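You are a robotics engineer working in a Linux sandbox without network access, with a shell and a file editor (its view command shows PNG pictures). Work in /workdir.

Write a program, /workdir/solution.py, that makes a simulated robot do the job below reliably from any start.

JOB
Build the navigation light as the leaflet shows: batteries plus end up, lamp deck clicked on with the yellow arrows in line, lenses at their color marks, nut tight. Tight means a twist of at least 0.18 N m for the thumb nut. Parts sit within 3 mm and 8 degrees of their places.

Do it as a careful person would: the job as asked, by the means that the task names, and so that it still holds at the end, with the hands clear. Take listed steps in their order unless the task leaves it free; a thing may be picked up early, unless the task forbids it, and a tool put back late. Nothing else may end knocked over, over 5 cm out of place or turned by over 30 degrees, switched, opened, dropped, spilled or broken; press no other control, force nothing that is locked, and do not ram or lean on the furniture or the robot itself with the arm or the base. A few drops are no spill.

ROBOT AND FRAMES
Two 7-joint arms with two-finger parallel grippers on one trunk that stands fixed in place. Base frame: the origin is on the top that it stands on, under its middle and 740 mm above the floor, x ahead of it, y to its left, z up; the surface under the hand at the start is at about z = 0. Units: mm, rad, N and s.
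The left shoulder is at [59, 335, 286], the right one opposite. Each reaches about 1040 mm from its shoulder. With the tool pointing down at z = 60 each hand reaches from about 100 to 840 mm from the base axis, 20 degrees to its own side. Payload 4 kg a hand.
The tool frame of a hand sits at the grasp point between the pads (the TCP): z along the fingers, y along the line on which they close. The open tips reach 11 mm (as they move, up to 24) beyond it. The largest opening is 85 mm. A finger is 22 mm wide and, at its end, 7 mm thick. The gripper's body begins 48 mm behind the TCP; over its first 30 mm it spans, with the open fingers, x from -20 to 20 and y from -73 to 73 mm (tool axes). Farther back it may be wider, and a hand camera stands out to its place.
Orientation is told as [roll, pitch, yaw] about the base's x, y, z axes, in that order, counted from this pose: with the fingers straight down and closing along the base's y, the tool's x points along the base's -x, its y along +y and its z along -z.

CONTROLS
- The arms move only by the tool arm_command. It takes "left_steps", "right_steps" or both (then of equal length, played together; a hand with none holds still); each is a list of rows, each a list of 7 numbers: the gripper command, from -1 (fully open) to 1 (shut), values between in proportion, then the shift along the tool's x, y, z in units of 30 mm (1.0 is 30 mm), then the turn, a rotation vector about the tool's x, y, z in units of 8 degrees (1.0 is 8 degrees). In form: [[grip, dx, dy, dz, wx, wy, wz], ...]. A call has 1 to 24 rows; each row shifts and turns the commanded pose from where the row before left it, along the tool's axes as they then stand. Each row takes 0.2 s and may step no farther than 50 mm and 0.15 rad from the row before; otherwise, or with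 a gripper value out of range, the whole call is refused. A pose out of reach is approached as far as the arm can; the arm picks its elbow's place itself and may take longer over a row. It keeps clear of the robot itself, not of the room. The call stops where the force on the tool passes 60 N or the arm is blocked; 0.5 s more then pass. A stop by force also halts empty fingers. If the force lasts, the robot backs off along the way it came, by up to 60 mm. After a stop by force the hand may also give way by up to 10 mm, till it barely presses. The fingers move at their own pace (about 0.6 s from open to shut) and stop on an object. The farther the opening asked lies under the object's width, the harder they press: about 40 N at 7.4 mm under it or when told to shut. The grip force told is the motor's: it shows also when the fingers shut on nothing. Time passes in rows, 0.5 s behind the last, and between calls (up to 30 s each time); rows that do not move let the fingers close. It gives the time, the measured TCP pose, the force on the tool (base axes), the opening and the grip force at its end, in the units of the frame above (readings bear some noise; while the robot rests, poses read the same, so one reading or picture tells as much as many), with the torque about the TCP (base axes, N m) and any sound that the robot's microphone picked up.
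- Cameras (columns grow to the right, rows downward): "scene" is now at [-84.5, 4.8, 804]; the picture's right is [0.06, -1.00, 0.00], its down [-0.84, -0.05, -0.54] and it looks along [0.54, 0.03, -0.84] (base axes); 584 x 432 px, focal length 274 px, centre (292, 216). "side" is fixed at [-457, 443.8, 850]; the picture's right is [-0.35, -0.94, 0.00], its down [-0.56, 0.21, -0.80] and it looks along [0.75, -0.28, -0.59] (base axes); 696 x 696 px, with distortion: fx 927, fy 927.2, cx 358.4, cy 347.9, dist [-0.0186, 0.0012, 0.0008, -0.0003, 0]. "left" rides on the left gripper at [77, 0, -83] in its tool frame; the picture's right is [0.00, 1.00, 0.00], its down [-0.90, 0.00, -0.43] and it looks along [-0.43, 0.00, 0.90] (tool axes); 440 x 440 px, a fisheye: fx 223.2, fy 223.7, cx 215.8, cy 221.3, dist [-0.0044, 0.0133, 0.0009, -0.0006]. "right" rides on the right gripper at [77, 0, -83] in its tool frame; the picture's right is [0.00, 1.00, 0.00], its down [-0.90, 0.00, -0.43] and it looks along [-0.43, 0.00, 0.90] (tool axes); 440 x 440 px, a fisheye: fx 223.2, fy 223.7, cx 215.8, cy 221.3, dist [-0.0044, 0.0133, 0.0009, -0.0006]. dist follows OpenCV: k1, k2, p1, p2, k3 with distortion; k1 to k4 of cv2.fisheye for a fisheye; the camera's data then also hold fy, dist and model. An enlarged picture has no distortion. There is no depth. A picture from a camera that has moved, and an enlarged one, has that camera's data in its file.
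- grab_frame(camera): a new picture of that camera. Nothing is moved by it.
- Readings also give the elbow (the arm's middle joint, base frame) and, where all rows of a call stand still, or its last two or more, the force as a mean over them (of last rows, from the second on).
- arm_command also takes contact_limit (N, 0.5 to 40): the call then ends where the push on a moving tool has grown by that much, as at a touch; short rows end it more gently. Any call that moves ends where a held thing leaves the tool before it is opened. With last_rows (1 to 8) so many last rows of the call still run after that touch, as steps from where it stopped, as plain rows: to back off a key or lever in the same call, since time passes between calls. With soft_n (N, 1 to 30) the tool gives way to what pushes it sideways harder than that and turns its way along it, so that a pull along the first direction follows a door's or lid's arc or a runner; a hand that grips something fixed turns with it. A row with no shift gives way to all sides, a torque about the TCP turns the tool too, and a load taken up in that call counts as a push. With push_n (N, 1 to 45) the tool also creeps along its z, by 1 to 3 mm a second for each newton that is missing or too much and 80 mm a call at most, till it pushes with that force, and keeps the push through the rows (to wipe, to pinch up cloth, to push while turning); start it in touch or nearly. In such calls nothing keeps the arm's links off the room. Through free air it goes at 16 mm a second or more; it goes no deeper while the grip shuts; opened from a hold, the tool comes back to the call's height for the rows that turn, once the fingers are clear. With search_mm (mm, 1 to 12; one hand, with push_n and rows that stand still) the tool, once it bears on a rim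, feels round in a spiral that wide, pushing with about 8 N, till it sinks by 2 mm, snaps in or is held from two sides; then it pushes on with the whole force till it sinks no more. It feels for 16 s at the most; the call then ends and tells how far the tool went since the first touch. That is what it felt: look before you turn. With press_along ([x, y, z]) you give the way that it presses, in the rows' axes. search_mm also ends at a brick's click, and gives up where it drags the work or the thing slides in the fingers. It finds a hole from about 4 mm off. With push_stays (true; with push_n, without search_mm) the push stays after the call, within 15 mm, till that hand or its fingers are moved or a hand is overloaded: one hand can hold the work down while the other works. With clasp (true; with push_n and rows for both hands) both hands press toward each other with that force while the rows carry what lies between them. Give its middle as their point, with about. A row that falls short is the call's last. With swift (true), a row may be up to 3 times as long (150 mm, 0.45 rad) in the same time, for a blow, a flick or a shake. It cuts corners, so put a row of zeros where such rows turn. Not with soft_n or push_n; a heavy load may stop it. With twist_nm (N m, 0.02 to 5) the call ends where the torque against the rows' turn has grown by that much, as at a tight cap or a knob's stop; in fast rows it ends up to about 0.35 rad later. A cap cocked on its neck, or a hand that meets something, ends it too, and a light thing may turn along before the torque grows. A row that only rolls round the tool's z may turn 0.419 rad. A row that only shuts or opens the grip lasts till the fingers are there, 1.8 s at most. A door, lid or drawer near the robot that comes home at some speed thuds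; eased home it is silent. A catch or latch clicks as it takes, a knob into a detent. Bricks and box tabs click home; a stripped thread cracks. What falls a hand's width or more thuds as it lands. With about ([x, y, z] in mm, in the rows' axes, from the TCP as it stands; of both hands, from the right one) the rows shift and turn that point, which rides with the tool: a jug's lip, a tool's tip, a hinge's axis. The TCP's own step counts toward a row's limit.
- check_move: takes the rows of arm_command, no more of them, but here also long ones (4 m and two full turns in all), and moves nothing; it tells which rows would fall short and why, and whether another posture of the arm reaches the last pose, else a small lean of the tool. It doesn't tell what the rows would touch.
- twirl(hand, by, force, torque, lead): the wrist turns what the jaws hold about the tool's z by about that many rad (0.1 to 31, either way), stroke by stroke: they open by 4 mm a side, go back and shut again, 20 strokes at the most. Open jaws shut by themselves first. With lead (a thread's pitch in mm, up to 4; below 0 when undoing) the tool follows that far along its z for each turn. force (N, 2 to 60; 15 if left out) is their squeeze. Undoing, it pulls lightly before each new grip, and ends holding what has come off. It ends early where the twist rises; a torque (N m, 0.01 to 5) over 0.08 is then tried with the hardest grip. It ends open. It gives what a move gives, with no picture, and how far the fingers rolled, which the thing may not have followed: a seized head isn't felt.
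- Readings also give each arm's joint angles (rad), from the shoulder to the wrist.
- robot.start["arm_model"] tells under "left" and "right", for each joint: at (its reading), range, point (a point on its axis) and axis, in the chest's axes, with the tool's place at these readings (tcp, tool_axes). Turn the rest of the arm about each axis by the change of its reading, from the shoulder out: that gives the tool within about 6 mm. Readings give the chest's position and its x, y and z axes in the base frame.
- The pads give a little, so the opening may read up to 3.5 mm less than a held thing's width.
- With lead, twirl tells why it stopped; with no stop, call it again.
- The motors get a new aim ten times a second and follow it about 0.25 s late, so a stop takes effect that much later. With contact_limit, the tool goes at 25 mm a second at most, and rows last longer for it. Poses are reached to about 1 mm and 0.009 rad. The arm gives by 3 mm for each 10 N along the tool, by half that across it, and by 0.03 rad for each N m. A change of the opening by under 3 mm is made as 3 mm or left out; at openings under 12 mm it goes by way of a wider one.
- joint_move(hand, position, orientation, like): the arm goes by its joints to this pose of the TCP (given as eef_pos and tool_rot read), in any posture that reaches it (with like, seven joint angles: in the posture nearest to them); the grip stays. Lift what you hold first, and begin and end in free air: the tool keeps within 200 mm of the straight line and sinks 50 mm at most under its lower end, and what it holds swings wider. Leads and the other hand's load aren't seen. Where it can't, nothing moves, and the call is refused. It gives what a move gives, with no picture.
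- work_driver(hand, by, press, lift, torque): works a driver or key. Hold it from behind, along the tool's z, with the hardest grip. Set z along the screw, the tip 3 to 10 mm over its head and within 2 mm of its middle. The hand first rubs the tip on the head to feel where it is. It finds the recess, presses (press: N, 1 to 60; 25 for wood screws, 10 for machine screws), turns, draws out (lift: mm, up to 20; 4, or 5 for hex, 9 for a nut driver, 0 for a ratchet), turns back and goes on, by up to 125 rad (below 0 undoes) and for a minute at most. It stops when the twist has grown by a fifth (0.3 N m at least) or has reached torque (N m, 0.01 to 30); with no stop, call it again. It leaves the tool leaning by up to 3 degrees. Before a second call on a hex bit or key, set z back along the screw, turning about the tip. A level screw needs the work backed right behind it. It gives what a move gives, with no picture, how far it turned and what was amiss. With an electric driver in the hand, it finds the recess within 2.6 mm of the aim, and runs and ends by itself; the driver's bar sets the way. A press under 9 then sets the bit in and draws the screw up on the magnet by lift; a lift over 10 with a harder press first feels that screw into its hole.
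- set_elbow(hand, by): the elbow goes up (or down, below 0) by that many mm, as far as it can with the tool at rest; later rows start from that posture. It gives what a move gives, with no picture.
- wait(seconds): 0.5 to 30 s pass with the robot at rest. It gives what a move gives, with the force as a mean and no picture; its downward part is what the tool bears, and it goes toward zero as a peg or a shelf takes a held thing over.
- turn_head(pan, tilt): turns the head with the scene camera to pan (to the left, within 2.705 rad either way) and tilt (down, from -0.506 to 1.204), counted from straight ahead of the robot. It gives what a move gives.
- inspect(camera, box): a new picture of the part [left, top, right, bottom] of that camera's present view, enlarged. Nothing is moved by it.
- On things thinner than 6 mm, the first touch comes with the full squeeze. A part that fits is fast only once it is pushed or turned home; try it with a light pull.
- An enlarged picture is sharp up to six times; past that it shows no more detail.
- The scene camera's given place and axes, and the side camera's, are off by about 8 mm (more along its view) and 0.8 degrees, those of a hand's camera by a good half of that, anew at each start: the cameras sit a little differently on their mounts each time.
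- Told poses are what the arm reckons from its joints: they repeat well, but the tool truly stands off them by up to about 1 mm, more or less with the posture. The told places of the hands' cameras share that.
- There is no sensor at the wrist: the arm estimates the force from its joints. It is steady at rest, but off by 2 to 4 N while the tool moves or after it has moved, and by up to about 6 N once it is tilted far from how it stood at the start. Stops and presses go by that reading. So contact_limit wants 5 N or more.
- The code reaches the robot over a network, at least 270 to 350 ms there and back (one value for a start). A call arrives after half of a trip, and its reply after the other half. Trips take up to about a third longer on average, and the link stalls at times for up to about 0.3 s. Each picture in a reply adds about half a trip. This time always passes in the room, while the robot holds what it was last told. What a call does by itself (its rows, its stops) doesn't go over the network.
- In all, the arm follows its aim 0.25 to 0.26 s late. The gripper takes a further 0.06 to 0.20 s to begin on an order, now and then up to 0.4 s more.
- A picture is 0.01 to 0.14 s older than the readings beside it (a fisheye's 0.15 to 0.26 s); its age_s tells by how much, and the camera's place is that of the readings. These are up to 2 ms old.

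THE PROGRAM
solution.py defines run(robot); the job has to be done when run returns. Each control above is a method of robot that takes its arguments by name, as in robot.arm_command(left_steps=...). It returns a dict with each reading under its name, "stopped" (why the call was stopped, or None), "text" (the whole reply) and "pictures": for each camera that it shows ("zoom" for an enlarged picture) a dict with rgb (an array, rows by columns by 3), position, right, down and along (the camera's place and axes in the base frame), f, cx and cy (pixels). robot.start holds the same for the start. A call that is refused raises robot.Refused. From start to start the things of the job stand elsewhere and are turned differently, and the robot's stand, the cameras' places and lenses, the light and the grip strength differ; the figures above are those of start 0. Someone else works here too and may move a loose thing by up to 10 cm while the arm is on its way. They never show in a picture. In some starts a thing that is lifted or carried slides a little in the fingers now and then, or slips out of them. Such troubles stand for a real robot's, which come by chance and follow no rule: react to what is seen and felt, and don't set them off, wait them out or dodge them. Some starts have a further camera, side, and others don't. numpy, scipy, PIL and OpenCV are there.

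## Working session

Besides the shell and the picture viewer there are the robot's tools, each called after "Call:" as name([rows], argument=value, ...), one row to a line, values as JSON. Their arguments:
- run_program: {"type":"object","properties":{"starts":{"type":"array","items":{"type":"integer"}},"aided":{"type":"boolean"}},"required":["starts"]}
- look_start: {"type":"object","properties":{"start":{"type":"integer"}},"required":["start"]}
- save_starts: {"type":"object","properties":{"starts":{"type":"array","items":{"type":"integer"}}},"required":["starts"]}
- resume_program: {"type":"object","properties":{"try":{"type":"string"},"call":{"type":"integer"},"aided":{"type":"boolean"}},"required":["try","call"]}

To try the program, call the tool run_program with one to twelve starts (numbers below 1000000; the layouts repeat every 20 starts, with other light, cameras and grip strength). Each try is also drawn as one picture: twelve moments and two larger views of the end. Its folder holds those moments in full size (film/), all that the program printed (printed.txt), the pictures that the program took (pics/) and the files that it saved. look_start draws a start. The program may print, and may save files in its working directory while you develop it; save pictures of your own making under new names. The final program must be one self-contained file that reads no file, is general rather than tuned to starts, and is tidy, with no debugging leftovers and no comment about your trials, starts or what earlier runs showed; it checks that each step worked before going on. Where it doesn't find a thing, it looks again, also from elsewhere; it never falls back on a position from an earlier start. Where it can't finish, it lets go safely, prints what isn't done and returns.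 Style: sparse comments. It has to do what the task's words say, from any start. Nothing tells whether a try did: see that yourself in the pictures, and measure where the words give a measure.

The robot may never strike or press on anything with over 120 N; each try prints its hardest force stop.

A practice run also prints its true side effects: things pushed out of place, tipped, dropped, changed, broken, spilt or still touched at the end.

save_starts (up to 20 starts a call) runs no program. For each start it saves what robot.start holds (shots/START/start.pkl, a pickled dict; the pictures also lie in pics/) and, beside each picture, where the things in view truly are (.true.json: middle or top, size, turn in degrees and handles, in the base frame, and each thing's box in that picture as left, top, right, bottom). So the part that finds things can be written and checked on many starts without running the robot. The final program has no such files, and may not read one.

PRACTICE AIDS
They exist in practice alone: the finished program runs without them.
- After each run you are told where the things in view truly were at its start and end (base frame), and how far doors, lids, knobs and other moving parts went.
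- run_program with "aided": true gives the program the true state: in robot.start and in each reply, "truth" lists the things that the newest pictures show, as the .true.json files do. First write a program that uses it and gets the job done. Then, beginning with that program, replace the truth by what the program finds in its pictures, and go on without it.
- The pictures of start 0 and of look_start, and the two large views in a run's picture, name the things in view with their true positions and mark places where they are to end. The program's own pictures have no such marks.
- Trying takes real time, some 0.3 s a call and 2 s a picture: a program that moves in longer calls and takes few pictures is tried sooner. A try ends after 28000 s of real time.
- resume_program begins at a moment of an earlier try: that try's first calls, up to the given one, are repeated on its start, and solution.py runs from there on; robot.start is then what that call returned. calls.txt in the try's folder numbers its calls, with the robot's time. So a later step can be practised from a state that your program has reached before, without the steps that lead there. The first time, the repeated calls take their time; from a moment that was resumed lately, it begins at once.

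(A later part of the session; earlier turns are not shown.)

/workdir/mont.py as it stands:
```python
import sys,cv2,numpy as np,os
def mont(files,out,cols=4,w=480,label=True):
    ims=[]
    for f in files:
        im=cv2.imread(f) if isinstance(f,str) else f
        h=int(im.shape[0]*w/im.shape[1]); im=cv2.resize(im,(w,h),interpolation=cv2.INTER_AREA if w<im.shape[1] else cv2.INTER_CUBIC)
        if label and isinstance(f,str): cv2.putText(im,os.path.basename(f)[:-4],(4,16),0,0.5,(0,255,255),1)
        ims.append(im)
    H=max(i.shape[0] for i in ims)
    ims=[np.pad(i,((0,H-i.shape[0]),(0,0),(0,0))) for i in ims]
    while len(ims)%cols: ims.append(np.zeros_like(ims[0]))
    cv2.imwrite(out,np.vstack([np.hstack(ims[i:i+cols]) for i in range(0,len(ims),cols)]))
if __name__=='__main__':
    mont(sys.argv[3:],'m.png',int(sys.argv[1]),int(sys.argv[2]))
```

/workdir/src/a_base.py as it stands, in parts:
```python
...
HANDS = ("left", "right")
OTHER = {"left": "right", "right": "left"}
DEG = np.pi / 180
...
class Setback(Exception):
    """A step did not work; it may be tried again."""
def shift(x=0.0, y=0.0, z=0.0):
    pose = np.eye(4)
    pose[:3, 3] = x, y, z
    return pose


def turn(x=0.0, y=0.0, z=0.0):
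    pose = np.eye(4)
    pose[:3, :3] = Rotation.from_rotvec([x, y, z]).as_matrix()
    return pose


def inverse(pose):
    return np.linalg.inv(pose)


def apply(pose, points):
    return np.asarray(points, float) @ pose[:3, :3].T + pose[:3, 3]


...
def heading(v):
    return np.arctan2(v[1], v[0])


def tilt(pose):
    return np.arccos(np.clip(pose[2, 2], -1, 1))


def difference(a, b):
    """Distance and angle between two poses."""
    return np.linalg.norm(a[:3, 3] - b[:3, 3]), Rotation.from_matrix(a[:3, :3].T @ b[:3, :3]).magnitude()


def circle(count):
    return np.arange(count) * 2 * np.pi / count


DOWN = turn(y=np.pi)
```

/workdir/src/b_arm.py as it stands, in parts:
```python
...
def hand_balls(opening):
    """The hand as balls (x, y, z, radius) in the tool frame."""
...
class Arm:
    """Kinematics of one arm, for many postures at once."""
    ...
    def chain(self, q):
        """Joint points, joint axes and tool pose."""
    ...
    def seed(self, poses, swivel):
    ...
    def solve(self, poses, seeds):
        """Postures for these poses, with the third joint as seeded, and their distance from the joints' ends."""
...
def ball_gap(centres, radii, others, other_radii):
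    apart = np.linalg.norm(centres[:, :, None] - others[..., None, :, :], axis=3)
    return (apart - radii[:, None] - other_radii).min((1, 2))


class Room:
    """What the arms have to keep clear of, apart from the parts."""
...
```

View /workdir/m.png

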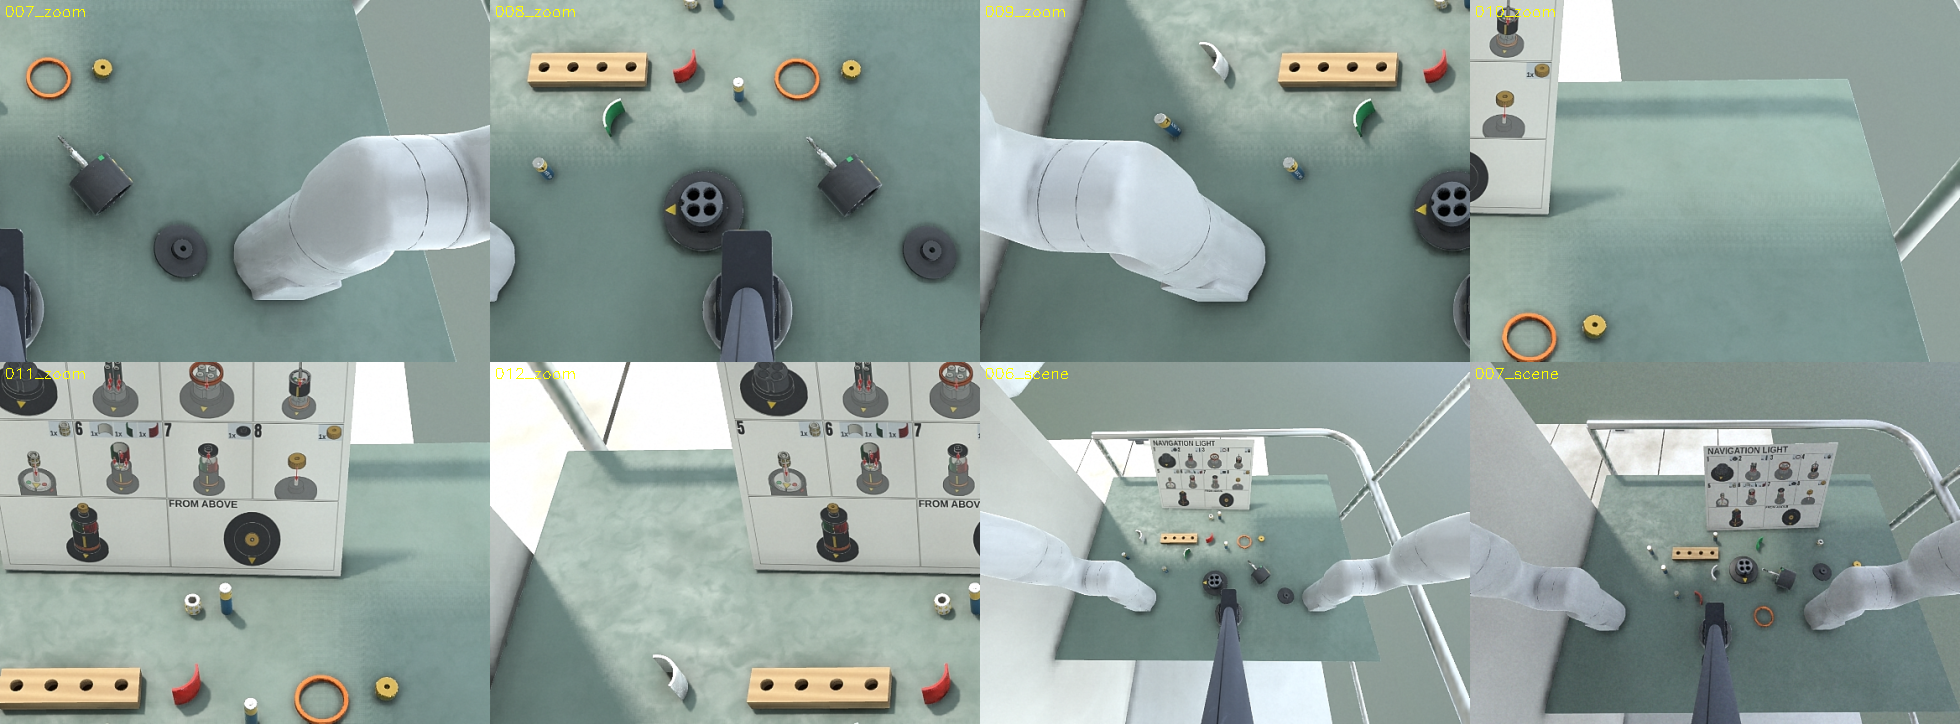

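```bash
cd /workdir; cat > src/e_rig.py <<'EOF'

# ---------------------------------------------------------------- moving and looking

NO_BALLS = np.zeros((0, 4))
PARK = np.array([0, -0.1, 0, 1.15, 0, 1.3, 0])
LENS = shift(77, 0, -83) @ turn(y=-0.445) @ turn(z=np.pi / 2)


class Plan:
    def __init__(self, hand, index, cost, postures):
        self.hand, self.index, self.cost, self.postures = hand, index, cost, postures


class Rig:
    """The robot: its readings, its cameras and moves that keep clear of the room and the parts."""

    def __init__(self, robot):
        self.robot = robot
        self.state = dict(robot.start)
        chest = np.array(self.state["chest position"])
        self.arms = {hand: Arm(self.state["arm_model"][hand], chest) for hand in HANDS}
        self.room = Room()
        self.parts = []
        self.aim = {hand: self.pose(hand) for hand in HANDS}
        self.opening = {hand: 85.0 for hand in HANDS}
        self.frames = dict(robot.start["pictures"])
        self.mounts = {camera: np.eye(4) for camera in HANDS + ("scene",)}

    def call(self, control, **arguments):
        try:
            reply = getattr(self.robot, control)(**arguments)
        except self.robot.Refused as refusal:
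            note("REFUSED", control, refusal)  # dbg
            raise Setback(f"{control} was refused: {refusal}")
        self.state.update(reply)
        note_call(self, control, arguments, reply)  # dbg
        return reply

    def pose(self, hand):
        pose = shift(*self.state[hand + "_eef_pos"])
        pose[:3, :3] = Rotation.from_euler("xyz", self.state[hand + "_tool_rot"]).as_matrix()
        return pose @ DOWN

    def joints(self, hand):
        return np.array(self.state[hand + "_joint angles"])

    def width(self, hand):
        return self.state[hand + "_grip_width"]

    def force(self, hand):
        return np.array(self.state[hand + "_ft_force"])

    def held(self, hand):
        return next((part for part in self.parts if part.hand == hand), None)

    def rows(self, hand, rows, **options):
        """Plays rows of (shift, turn) in the tool's axes."""
        grip = float(np.clip(1 - self.opening[hand] / 42.5, -1, 1))
        steps = [[grip, *(row[:3] / 30).tolist(), *(row[3:] / (8 * DEG)).tolist()] for row in np.array(rows, float)]
        for first in range(0, len(steps), 24):
            reply = self.call("arm_command", **{hand + "_steps": steps[first:first + 24]}, **options)
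            if reply["stopped"]:
                break
        for row in np.array(rows, float):
            self.aim[hand] = self.aim[hand] @ shift(*row[:3]) @ turn(*row[3:])
        distance, angle = difference(self.aim[hand], self.pose(hand))
        if reply["stopped"] or "push_n" in options or distance > 4 or angle > 0.04:
            self.aim[hand] = self.pose(hand)
        return reply

    def glide(self, hand, goal, step=30.0, **options):
        """Moves in a straight line; tells whether nothing stopped it."""
        rest = inverse(self.aim[hand]) @ goal
        spin = Rotation.from_matrix(rest[:3, :3]).as_rotvec()
        count = int(max(np.linalg.norm(rest[:3, 3]) / step, np.linalg.norm(spin) / 0.1)) + 1
        rows = [np.r_[rest[:3, 3] / count @ turn(*spin * i / count)[:3, :3], spin / count] for i in range(count)]
        return not self.rows(hand, rows, **options)["stopped"]

    def grip(self, hand, opening):
        self.opening[hand] = opening
        self.rows(hand, [np.zeros(6)])
        return self.width(hand)

    def rest(self):
        self.call("wait", seconds=0.5)

    def body(self, hand, opening=None):
        part = self.held(hand)
        if opening is None:
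            opening = self.width(hand)
        if part is None:
            return hand_balls(opening)
        return np.vstack([hand_balls(opening), part.balls(part.in_hand)])

    def gap(self, hand, q, body, skip=(), other=None):
        """The clearance of each posture. The other arm is taken as it stands, or as given."""
        centres, radii = self.arms[hand].balls(q, body)
        far = OTHER[hand]
        far_q = self.joints(far) if other is None else other
        far_centres, far_radii = self.arms[far].balls(far_q[None], hand_balls(self.width(far)))
        fixed = np.vstack([self.room.trunk, self.arms[far].column, np.c_[far_centres[0], far_radii]])
        column = self.arms[hand].column
        gaps = [ball_gap(centres, radii, fixed[:, :3], fixed[:, 3]),
                ball_gap(centres[:, 14:], radii[14:], column[:, :3], column[:, 3]),
                ball_gap(centres[:, 21:], radii[21:], centres[:, :8], radii[:8]),
                self.room.gap(centres[:, 2:], radii[2:]) - 5,
                np.where(radii > 13, centres[..., 2] - radii, 99).min(1) + 12]
        things = [part.balls() for part in self.parts if part.pose is not None and not part.hand and part not in skip]
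        if things:
            things = np.vstack(things)
            gaps.append(2 * ball_gap(centres[:, 14:], radii[14:], things[:, :3], things[:, 3]))
        return np.min(gaps, axis=0)

    def plans(self, hand, tracks, costs=0.0, opening=None, skip=(), other=None):
        """Rates tracks, which are equally long lists of tool poses; gives the feasible ones, the best first."""
        arm, tracks = self.arms[hand], np.array(tracks)
        costs = np.broadcast_to(costs, len(tracks))
        body = self.body(hand, opening)
        if other is None:
            other = self.joints(OTHER[hand]) if self.held(OTHER[hand]) else PARK
        found = []
        for swivel in (0.0, 0.7, -0.7):
            extra = costs + 1.5 * abs(swivel)
            index = np.flatnonzero(extra < min([plan.cost for plan in found], default=np.inf))
            q, postures, worst = None, np.zeros(tracks.shape[:2] + (7,)), np.zeros(len(tracks))
            for k in reversed(range(tracks.shape[1])):
                if len(index) == 0:
                    break
                before = arm.seed(tracks[index, k], swivel) if q is None else q
                after, slack = arm.solve(tracks[index, k], before)
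                good = slack > 0.04
                if q is not None:
                    good &= np.abs(after - before).max(1) < 2
                index, q, slack = index[good], after[good], slack[good]
                gap = np.concatenate([self.gap(hand, q[i:i + 64], body, skip, other) for i in range(0, len(q), 64)] or [[]])
                postures[index, k] = q
                worst[index] = np.maximum(worst[index], 2 * np.maximum(1 - slack / 0.25, 0) ** 2
                                          + 3 * np.maximum(1 - gap / 30, 0) ** 2)
                index, q = index[gap > 0], q[gap > 0]
            for i in index:
                way = 0.2 * np.abs(postures[i, 0] - self.joints(hand)).max()
                found.append(Plan(hand, i, extra[i] + worst[i] + way, postures[i]))
        return sorted(found, key=lambda plan: plan.cost)

    def passable(self, hand, start, end, skip):
        q = start + np.linspace(0, 1, int(np.abs(end - start).max() / 0.04) + 3)[:, None] * (end - start)
        tcp = self.arms[hand].chain(q)[2][:, :3, 3]
        line = tcp[-1] - tcp[0]
        along = np.clip((tcp - tcp[0]) @ line / max(line @ line, 1), 0, 1)
        if np.linalg.norm(tcp - tcp[0] - along[:, None] * line, axis=1).max() > 170:
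            return False
        if tcp[:, 2].min() < min(tcp[0, 2], tcp[-1, 2]) - 35:
            return False
        gap = self.gap(hand, q, self.body(hand), skip)
        away = np.linalg.norm(tcp[:, None] - tcp[[0, -1]], axis=2)
        return bool(np.all(gap >= np.minimum(20, (gap[[0, -1]] - 3 + 0.1 * away).min(1))))

    def route(self, hand, goal, skip):
        arm, start = self.arms[hand], self.joints(hand)
        if self.passable(hand, start, goal, skip):
            return [goal]
        stops = []
        for q in (start, goal, (start + goal) / 2):
            pose = arm.chain(q[None])[2][0]
            moved = np.array([shift(x, y, z) @ pose for x, y in ((0, 0), (70, 0), (-70, 0), (0, 70), (0, -70))
                              for z in (0, 60, 140, 260) if x or y or z])
            raised, slack = arm.solve(moved, np.tile(q, (len(moved), 1)))
            stops += list(raised[slack > 0.04])
            stops += [np.r_[swing, PARK[1:6], q[6]] for swing in (0, q[0] / 2, q[0])]
        stops = np.array(stops)
        nodes = np.vstack([start, goal, stops[self.gap(hand, stops, self.body(hand), skip) > 8]])
        length = np.abs(nodes[:, None] - nodes).max(2) + 0.4
        checked = set()
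        for _ in range(400):
            cost, after = length[:, 1].copy(), np.ones(len(nodes), int)
            cost[1] = 0
            for _ in range(4):
                after, cost = np.argmin(length + cost, 1), np.r_[(length + cost).min(1)]
                cost[1] = 0
            if not np.isfinite(cost[0]):
                break
            path = [0]
            while path[-1] != 1 and len(path) < 8:
                path.append(after[path[-1]])
            for a, b in zip(path, path[1:]):
                if (a, b) not in checked and not self.passable(hand, nodes[a], nodes[b], skip):
                    length[a, b] = length[b, a] = np.inf
                    break
                checked.add((a, b))
            else:
                return list(nodes[path[1:]])
        raise Setback(f"the {hand} arm finds no clear way")

    def travel(self, hand, goal, skip=()):
        """Goes to a posture by the joints."""
        for q in self.route(hand, goal, skip):
            pose = self.arms[hand].chain(q[None])[2][0]
            angles = Rotation.from_matrix((pose @ DOWN)[:3, :3]).as_euler("xyz")
            reply = self.call("joint_move", hand=hand, position=pose[:3, 3].tolist(), orientation=angles.tolist(),
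                              like=q.tolist())
            self.aim[hand] = self.pose(hand)
            if reply["stopped"] or difference(pose, self.pose(hand))[0] > 10:
                raise Setback(f"the {hand} arm was stopped on its way")

    def park(self, hand):
        now = self.joints(hand)
        if np.abs(now - PARK)[:6].max() > 0.15:
            self.travel(hand, np.r_[PARK[:6], np.clip(now[6], -2.0, 2.0)])

    def start(self, plan, skip=()):
        """Goes to the first pose of a plan, with the other arm out of the way unless it is at work."""
        if not self.held(OTHER[plan.hand]):
            self.park(OTHER[plan.hand])
        self.travel(plan.hand, plan.postures[0], skip)

    def picture(self, camera, centre, reach):
        """An enlarged picture of what lies within reach of centre."""
        frame = self.frames[camera]
        height, width = frame["rgb"].shape[:2]
        told = camera_pose(frame) if camera == "scene" else self.pose(camera) @ LENS
        x, y, z = apply(inverse(told @ self.mounts[camera]), centre)
        distance = np.linalg.norm([x, y, z])
        scale = 1 / z if camera == "scene" else np.arctan2(np.hypot(x, y), z) / max(np.hypot(x, y), 1e-6)
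        half = np.clip(frame["f"] * np.arctan(reach / distance), height / 12 + 1, 0.3 * height)
        half = np.array([half * width / height, half])
        middle = np.clip(frame["f"] * scale * np.array([x, y]) + (frame["cx"], frame["cy"]), half, (width, height) - half)
        reply = self.call("inspect", camera=camera, box=[int(v) for v in np.r_[middle - half, middle + half]])
        view = View(reply["pictures"]["zoom"], self.mounts[camera])
        view.hands = [(self.pose(hand), self.width(hand)) for hand in HANDS]
        return view

EOF
cat > dev/dbg.py <<'EOF'

def note(*a):
    print(*a, file=open('log.txt','a'))
def P4(T):
    return 'None' if T is None else '(%.1f %.1f %.1f | yaw %.1f tilt %.1f)'%(*T[:3,3],heading(T[:3,0])/DEG,tilt(T)/DEG)
CALLS=[0]
def note_call(rig,control,a,r):
    CALLS[0]+=1
    if control in('inspect','grab_frame','turn_head'):
        note(f'  #{CALLS[0]} {control} {a.get("camera","")}'); return
    h=a.get('hand') or ('left' if 'left_steps' in a else 'right' if 'right_steps' in a else getattr(rig,'_h','right')); rig._h=h
    t=rig.state
    extra=[l for l in r['text'].split('\n') if not l.startswith(('left_','right_','chest','head','clock','left joints','right joints','stopped in'))]
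    o={k:v for k,v in a.items() if k not in('left_steps','right_steps','hand','position','orientation','like')}
    note(f"  #{CALLS[0]} [{t['clock']}] {control[:5]} {h[0]} {o or ''} p{t[h+'_eef_pos']} r{t[h+'_tool_rot']} F{t[h+'_ft_force']} Tz{t[h+'_torque'][2]} w{t[h+'_grip_width']}/{t[h+'_grip_force']}",'STOP:'+r['stopped'][:110] if r['stopped'] else '',' | '.join(extra)[:400])
EOF
cat > dev/x8.py <<'EOF'
class Fake:
    def __init__(s,c,r,h): s.c,s.r,s.h=c,r,h; s.pose=np.eye(4); s.hand=None
    def balls(s,T=None): return np.array([[s.c[0],s.c[1],s.h-s.r,s.r]])
class View:
    def __init__(s,p,m): pass
def run(robot):
    import time
    rig=Rig(robot); t0=time.time()
    rig.room.leaflet=shift(554,-88,0)@turn(z=178*DEG)
    for t in robot.start['truth']:
        if 'leaflet' not in t['name'] and 'deck' not in t['name']: rig.parts.append(Fake(t['centre'],max(t['size'][:2])/2,t['size'][2]))
    a=-126*DEG; c=np.array([167,-182,31.])-np.array([np.cos(a),np.sin(a),0])*27
    G=shift(*c)@turn(z=a)@DOWN@shift(z=-3)
    pl=rig.plans('left',[[G@shift(z=-100),G]])[0]; note(pl.cost,time.time()-t0)
    rig.start(pl); rig.glide('left',G); rig.grip('left',0); rig.glide('left',shift(z=150)@G)
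    # deck frame in the left tool: z along -x_tool
    H=shift(25,0,3)@turn(y=-np.pi/2)
    tr=[];info=[]
    for x in (250,330,400):
      for y in (-120,-50,20):
        for z in (180,260):
          for az in np.arange(-150,-20,20)*DEG:
            for lean in (0,25*DEG,45*DEG):
              T=shift(x,y,z)@turn(z=az)@turn(y=lean)@inverse(H)
              tr.append([T]); info.append((x,y,z,round(az/DEG),round(lean/DEG)))
    t0=time.time(); pls=rig.plans('left',tr); note(time.time()-t0,len(pls),[(info[p.index],round(p.cost,2),np.round(p.postures[0],2)) for p in pls[:6]])
    pl=[p for p in pls if info[p.index][4]==0][0]; note(info[pl.index],pl.postures)
    rig.start(pl); Dk=rig.pose('left')@H
    rig.picture('left',apply(Dk,[0,0,10]),50)
    for yaw,el,d in((0,5,200),(-70,30,200),(-160,30,200),(-250,30,190),(-250,55,190)):
        cam=Dk@shift(z=50)@turn(z=yaw*DEG)@turn(y=-el*DEG)@shift(z=d)@DOWN@turn(z=np.pi/2)
        p=rig.plans('right',[[cam@inverse(LENS)]],other=rig.joints('left'))
        if p:
            rig.travel('right',p[0].postures[0]); rig.picture('right',apply(Dk,[0,0,55]),42)
        else: note('none',yaw)
    B=[Dk@shift(z=74)@turn(z=y)@DOWN for y in circle(12)]
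    p=rig.plans('right',[[b@shift(z=-60),b] for b in B],opening=30,other=rig.joints('left')); note([(q.index,round(q.cost,2)) for q in p])
    rig.grip('right',30); rig.travel('right',p[0].postures[0]); rig.picture('right',apply(Dk,[0,0,65]),50)
    rig.glide('right',B[p[0].index]@shift(z=5),step=5,contact_limit=5); rig.picture('right',apply(Dk,[0,0,65]),50)
    rig.grip('right',0); rig.grip('left',85); rig.glide('left',rig.aim['left']@shift(z=-90)); rig.picture('right',apply(Dk,[0,0,40]),55)
    rig.picture('left',apply(Dk,[0,0,40]),60)
    rig.glide('right',shift(z=40)@rig.aim['right']);rig.picture('left',apply(Dk,[0,0,50]),50)
EOF
cat src/a_base.py src/b_arm.py src/e_rig.py dev/dbg.py dev/x8.py > solution.py
```

```text
(no output)
```

Call:
run_program(starts=[2], aided=true)

```text
start 2: the program ran to its end; ended at 82 s after 29 calls; force stops 0; side effects: nl deck is still touched; picture: runs/010_start2/film.png
truly, at the start (base frame, mm): light base middle [284.0, 115.0, 22.0], turned -40.0 degrees; battery middle [271.0, 216.0, 25.0], turned -79.0 degrees; battery middle [543.0, 392.0, 25.0], turned -130.0 degrees; battery middle [360.0, -2.0, 25.0], turned -171.0 degrees; battery middle [255.0, -87.0, 25.0], turned 13.0 degrees; seal ring middle [444.0, -13.0, 4.0], turned 73.0 degrees; lamp ring middle [296.0, -11.0, 10.0], turned -86.0 degrees; lens segment middle [496.0, 74.0, 18.0], turned 127.0 degrees; lens segment middle [530.0, 224.0, 18.0], turned 38.0 degrees; lens segment middle [490.0, 291.0, 18.0], turned -69.0 degrees; lid middle [285.0, -175.0, 8.0], turned 19.0 degrees; lamp deck middle [167.0, -182.0, 32.0], turned -36.0 degrees; thumb nut middle [426.0, -258.0, 8.0], turned -48.0 degrees; cell block middle [420.0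, 168.0, 9.0], turned -90.0 degrees; navigation light leaflet middle [651.0, -92.0, 133.0], turned -92.0 degrees
truly, at the end (base frame, mm): light base middle [284.0, 115.0, 22.0], turned -40.0 degrees; battery middle [271.0, 216.0, 25.0], turned -79.0 degrees; battery middle [543.0, 392.0, 25.0], turned -130.0 degrees; battery middle [360.0, -2.0, 25.0], turned -171.0 degrees; battery middle [255.0, -87.0, 25.0], turned 13.0 degrees; seal ring middle [444.0, -13.0, 4.0], turned 73.0 degrees; lamp ring middle [296.0, -11.0, 10.0], turned -86.0 degrees; lens segment middle [496.0, 74.0, 18.0], turned 127.0 degrees; lens segment middle [530.0, 224.0, 18.0], turned 38.0 degrees; lens segment middle [490.0, 291.0, 18.0], turned -69.0 degrees; lid middle [285.0, -175.0, 8.0], turned 19.0 degrees; lamp deck middle [330.0, -120.0, 348.0], turned 40.0 degrees; thumb nut middle [426.0, -258.0, 8.0], turned -48.0 degrees; navigation light leaflet middle [651.0, -92.0, 133.0], turned -92.0 degrees; cell block middle [420.0, 168.0, 9.0], turned -90.0 degrees
solution.py:472: UserWarning: Gimbal lock detected. Setting third angle to zero since it is not possible to uniquely determine all angles.
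  rig.start(pl); Dk=rig.pose('left')@H
```

```bash
cd /workdir; d=$(ls -d runs/* | tail -1); cat $d/log.txt | grep -v inspect | cut -c1-600; python3 mont.py 4 490 $d/pics/*zoom.png
```

```text
0.9636431155757615 0.0054798126220703125
  #1 [2.9] joint r  p[510.5, -329.6, 643.4] r[0.747, -0.299, -1.263] F[0.0, 0.5, -2.0] Tz-0.04 w85.3/0.1  
  #2 [17.8] joint l  p[182.9, -159.9, 134.3] r[-0.003, 0.0, -2.203] F[-1.3, -0.9, 1.3] Tz0.05 w85.3/0.0  
  #3 [19.4] arm_c l  p[183.0, -161.1, 34.1] r[-0.002, -0.002, -2.196] F[-0.2, 0.7, 0.4] Tz-0.08 w85.3/0.1  
  #4 [21.3] arm_c l  p[183.3, -160.7, 34.0] r[0.003, 0.003, -2.194] F[-0.9, 0.8, 1.1] Tz-0.14 w60.9/42.4  
  #5 [23.3] arm_c l  p[182.0, -160.3, 184.6] r[0.003, 0.003, -2.196] F[-1.2, 0.7, -1.4] Tz-0.15 w60.9/42.6  
0.06825828552246094 254 [((400, -120, 260, -110, 45), np.float64(0.19), array([ 0.56,  0.52,  0.  ,  1.56, -0.9 ,  1.08, -1.33])), ((330, -120, 260, -110, 45), np.float64(0.19), array([ 0.65,  0.4 ,  0.  ,  1.76, -0.96,  0.97, -1.3 ])), ((250, -120, 260, -70, 45), np.float64(0.2), array([ 1.13,  0.11,  0.  ,  2.17, -0.7 ,  0.1 , -2.37])), ((400, -50, 260, -50, 45), np.float64(0.2), array([ 0.82,  0.16,  0.  ,  2.11, -0.44,  0.09, -2.66])), ((400, -120, 260, -90, 45), np.float64(0.2), array([ 0.62,  0.39,  0.  ,  1.78, -1.02,  0.74, -1.49])), ((400, -50, 260, -90, 45), np.float64(0.2), array([ 
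(330, -120, 260, -130, 0) [[ 0.41818933  0.91760822  0.          1.60902723 -1.34020464  1.73088969
  -0.59642764]]
  #6 [30.9] joint l  p[332.3, -117.3, 285.3] r[-0.611, -1.571, -1.656] F[-2.4, -0.8, 1.2] Tz0.2 w60.9/42.8  
  #8 [35.8] joint r  p[314.0, -139.2, 405.1] r[-0.004, 0.358, -2.271] F[1.0, -0.8, 0.4] Tz0.29 w85.3/0.1  
  #10 [42.2] joint r  p[346.0, -125.3, 407.1] r[0.0, -0.079, 2.796] F[0.3, -0.6, 0.3] Tz0.1 w85.3/0.1  
  #12 [48.3] joint r  p[324.5, -135.5, 406.3] r[-0.004, -0.078, 1.222] F[1.1, 0.1, -0.8] Tz0.15 w85.3/0.0  
  #14 [62.8] joint r  p[319.0, -115.6, 397.9] r[0.002, -0.077, -0.351] F[0.2, -0.9, -0.1] Tz0.19 w85.3/0.0  
  #16 [66.0] joint r  p[285.6, -103.2, 384.8] r[-0.002, -0.511, -0.347] F[1.1, -1.9, -0.1] Tz0.2 w85.3/0.1  
[(np.int64(3), np.float64(0.12)), (np.int64(2), np.float64(0.33)), (np.int64(4), np.float64(0.39)), (np.int64(1), np.float64(0.47)), (np.int64(0), np.float64(0.55)), (np.int64(9), np.float64(0.57)), (np.int64(5), np.float64(0.62)), (np.int64(11), np.float64(0.67)), (np.int64(10), np.float64(0.67)), (np.int64(8), np.float64(0.89)), (np.int64(7), np.float64(1.1)), (np.int64(6), np.float64(1.64))]
  #18 [68.0] arm_c r  p[285.2, -103.4, 384.5] r[0.002, -0.518, -0.349] F[0.6, -0.9, 0.0] Tz0.17 w30.3/0.1  
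  #19 [70.6] joint r  p[330.2, -119.4, 394.5] r[0.0, -0.002, -0.695] F[-0.7, -1.4, 0.1] Tz0.25 w30.3/0.1  
  #21 [74.6] arm_c r {'contact_limit': 5} p[330.2, -119.2, 329.5] r[-0.002, -0.002, -0.695] F[1.2, -0.9, 2.6] Tz0.3 w30.3/0.7  
  #23 [76.5] arm_c r  p[329.8, -119.9, 330.0] r[-0.004, 0.002, -0.695] F[0.3, -1.0, 4.7] Tz0.03 w8.8/43.0  
  #24 [77.9] arm_c l  p[332.0, -117.4, 285.2] r[1.585, -1.566, 2.433] F[-2.9, 1.3, -1.4] Tz0.52 w85.3/0.2  
  #25 [79.3] arm_c l  p[389.9, -48.6, 285.2] r[1.675, -1.565, 2.34] F[-1.2, -1.6, 0.7] Tz0.01 w85.3/0.0  
  #28 [81.5] arm_c r  p[330.6, -120.1, 368.9] r[0.001, 0.002, -0.694] F[0.9, 0.5, -0.9] Tz0.05 w8.8/42.8  
```

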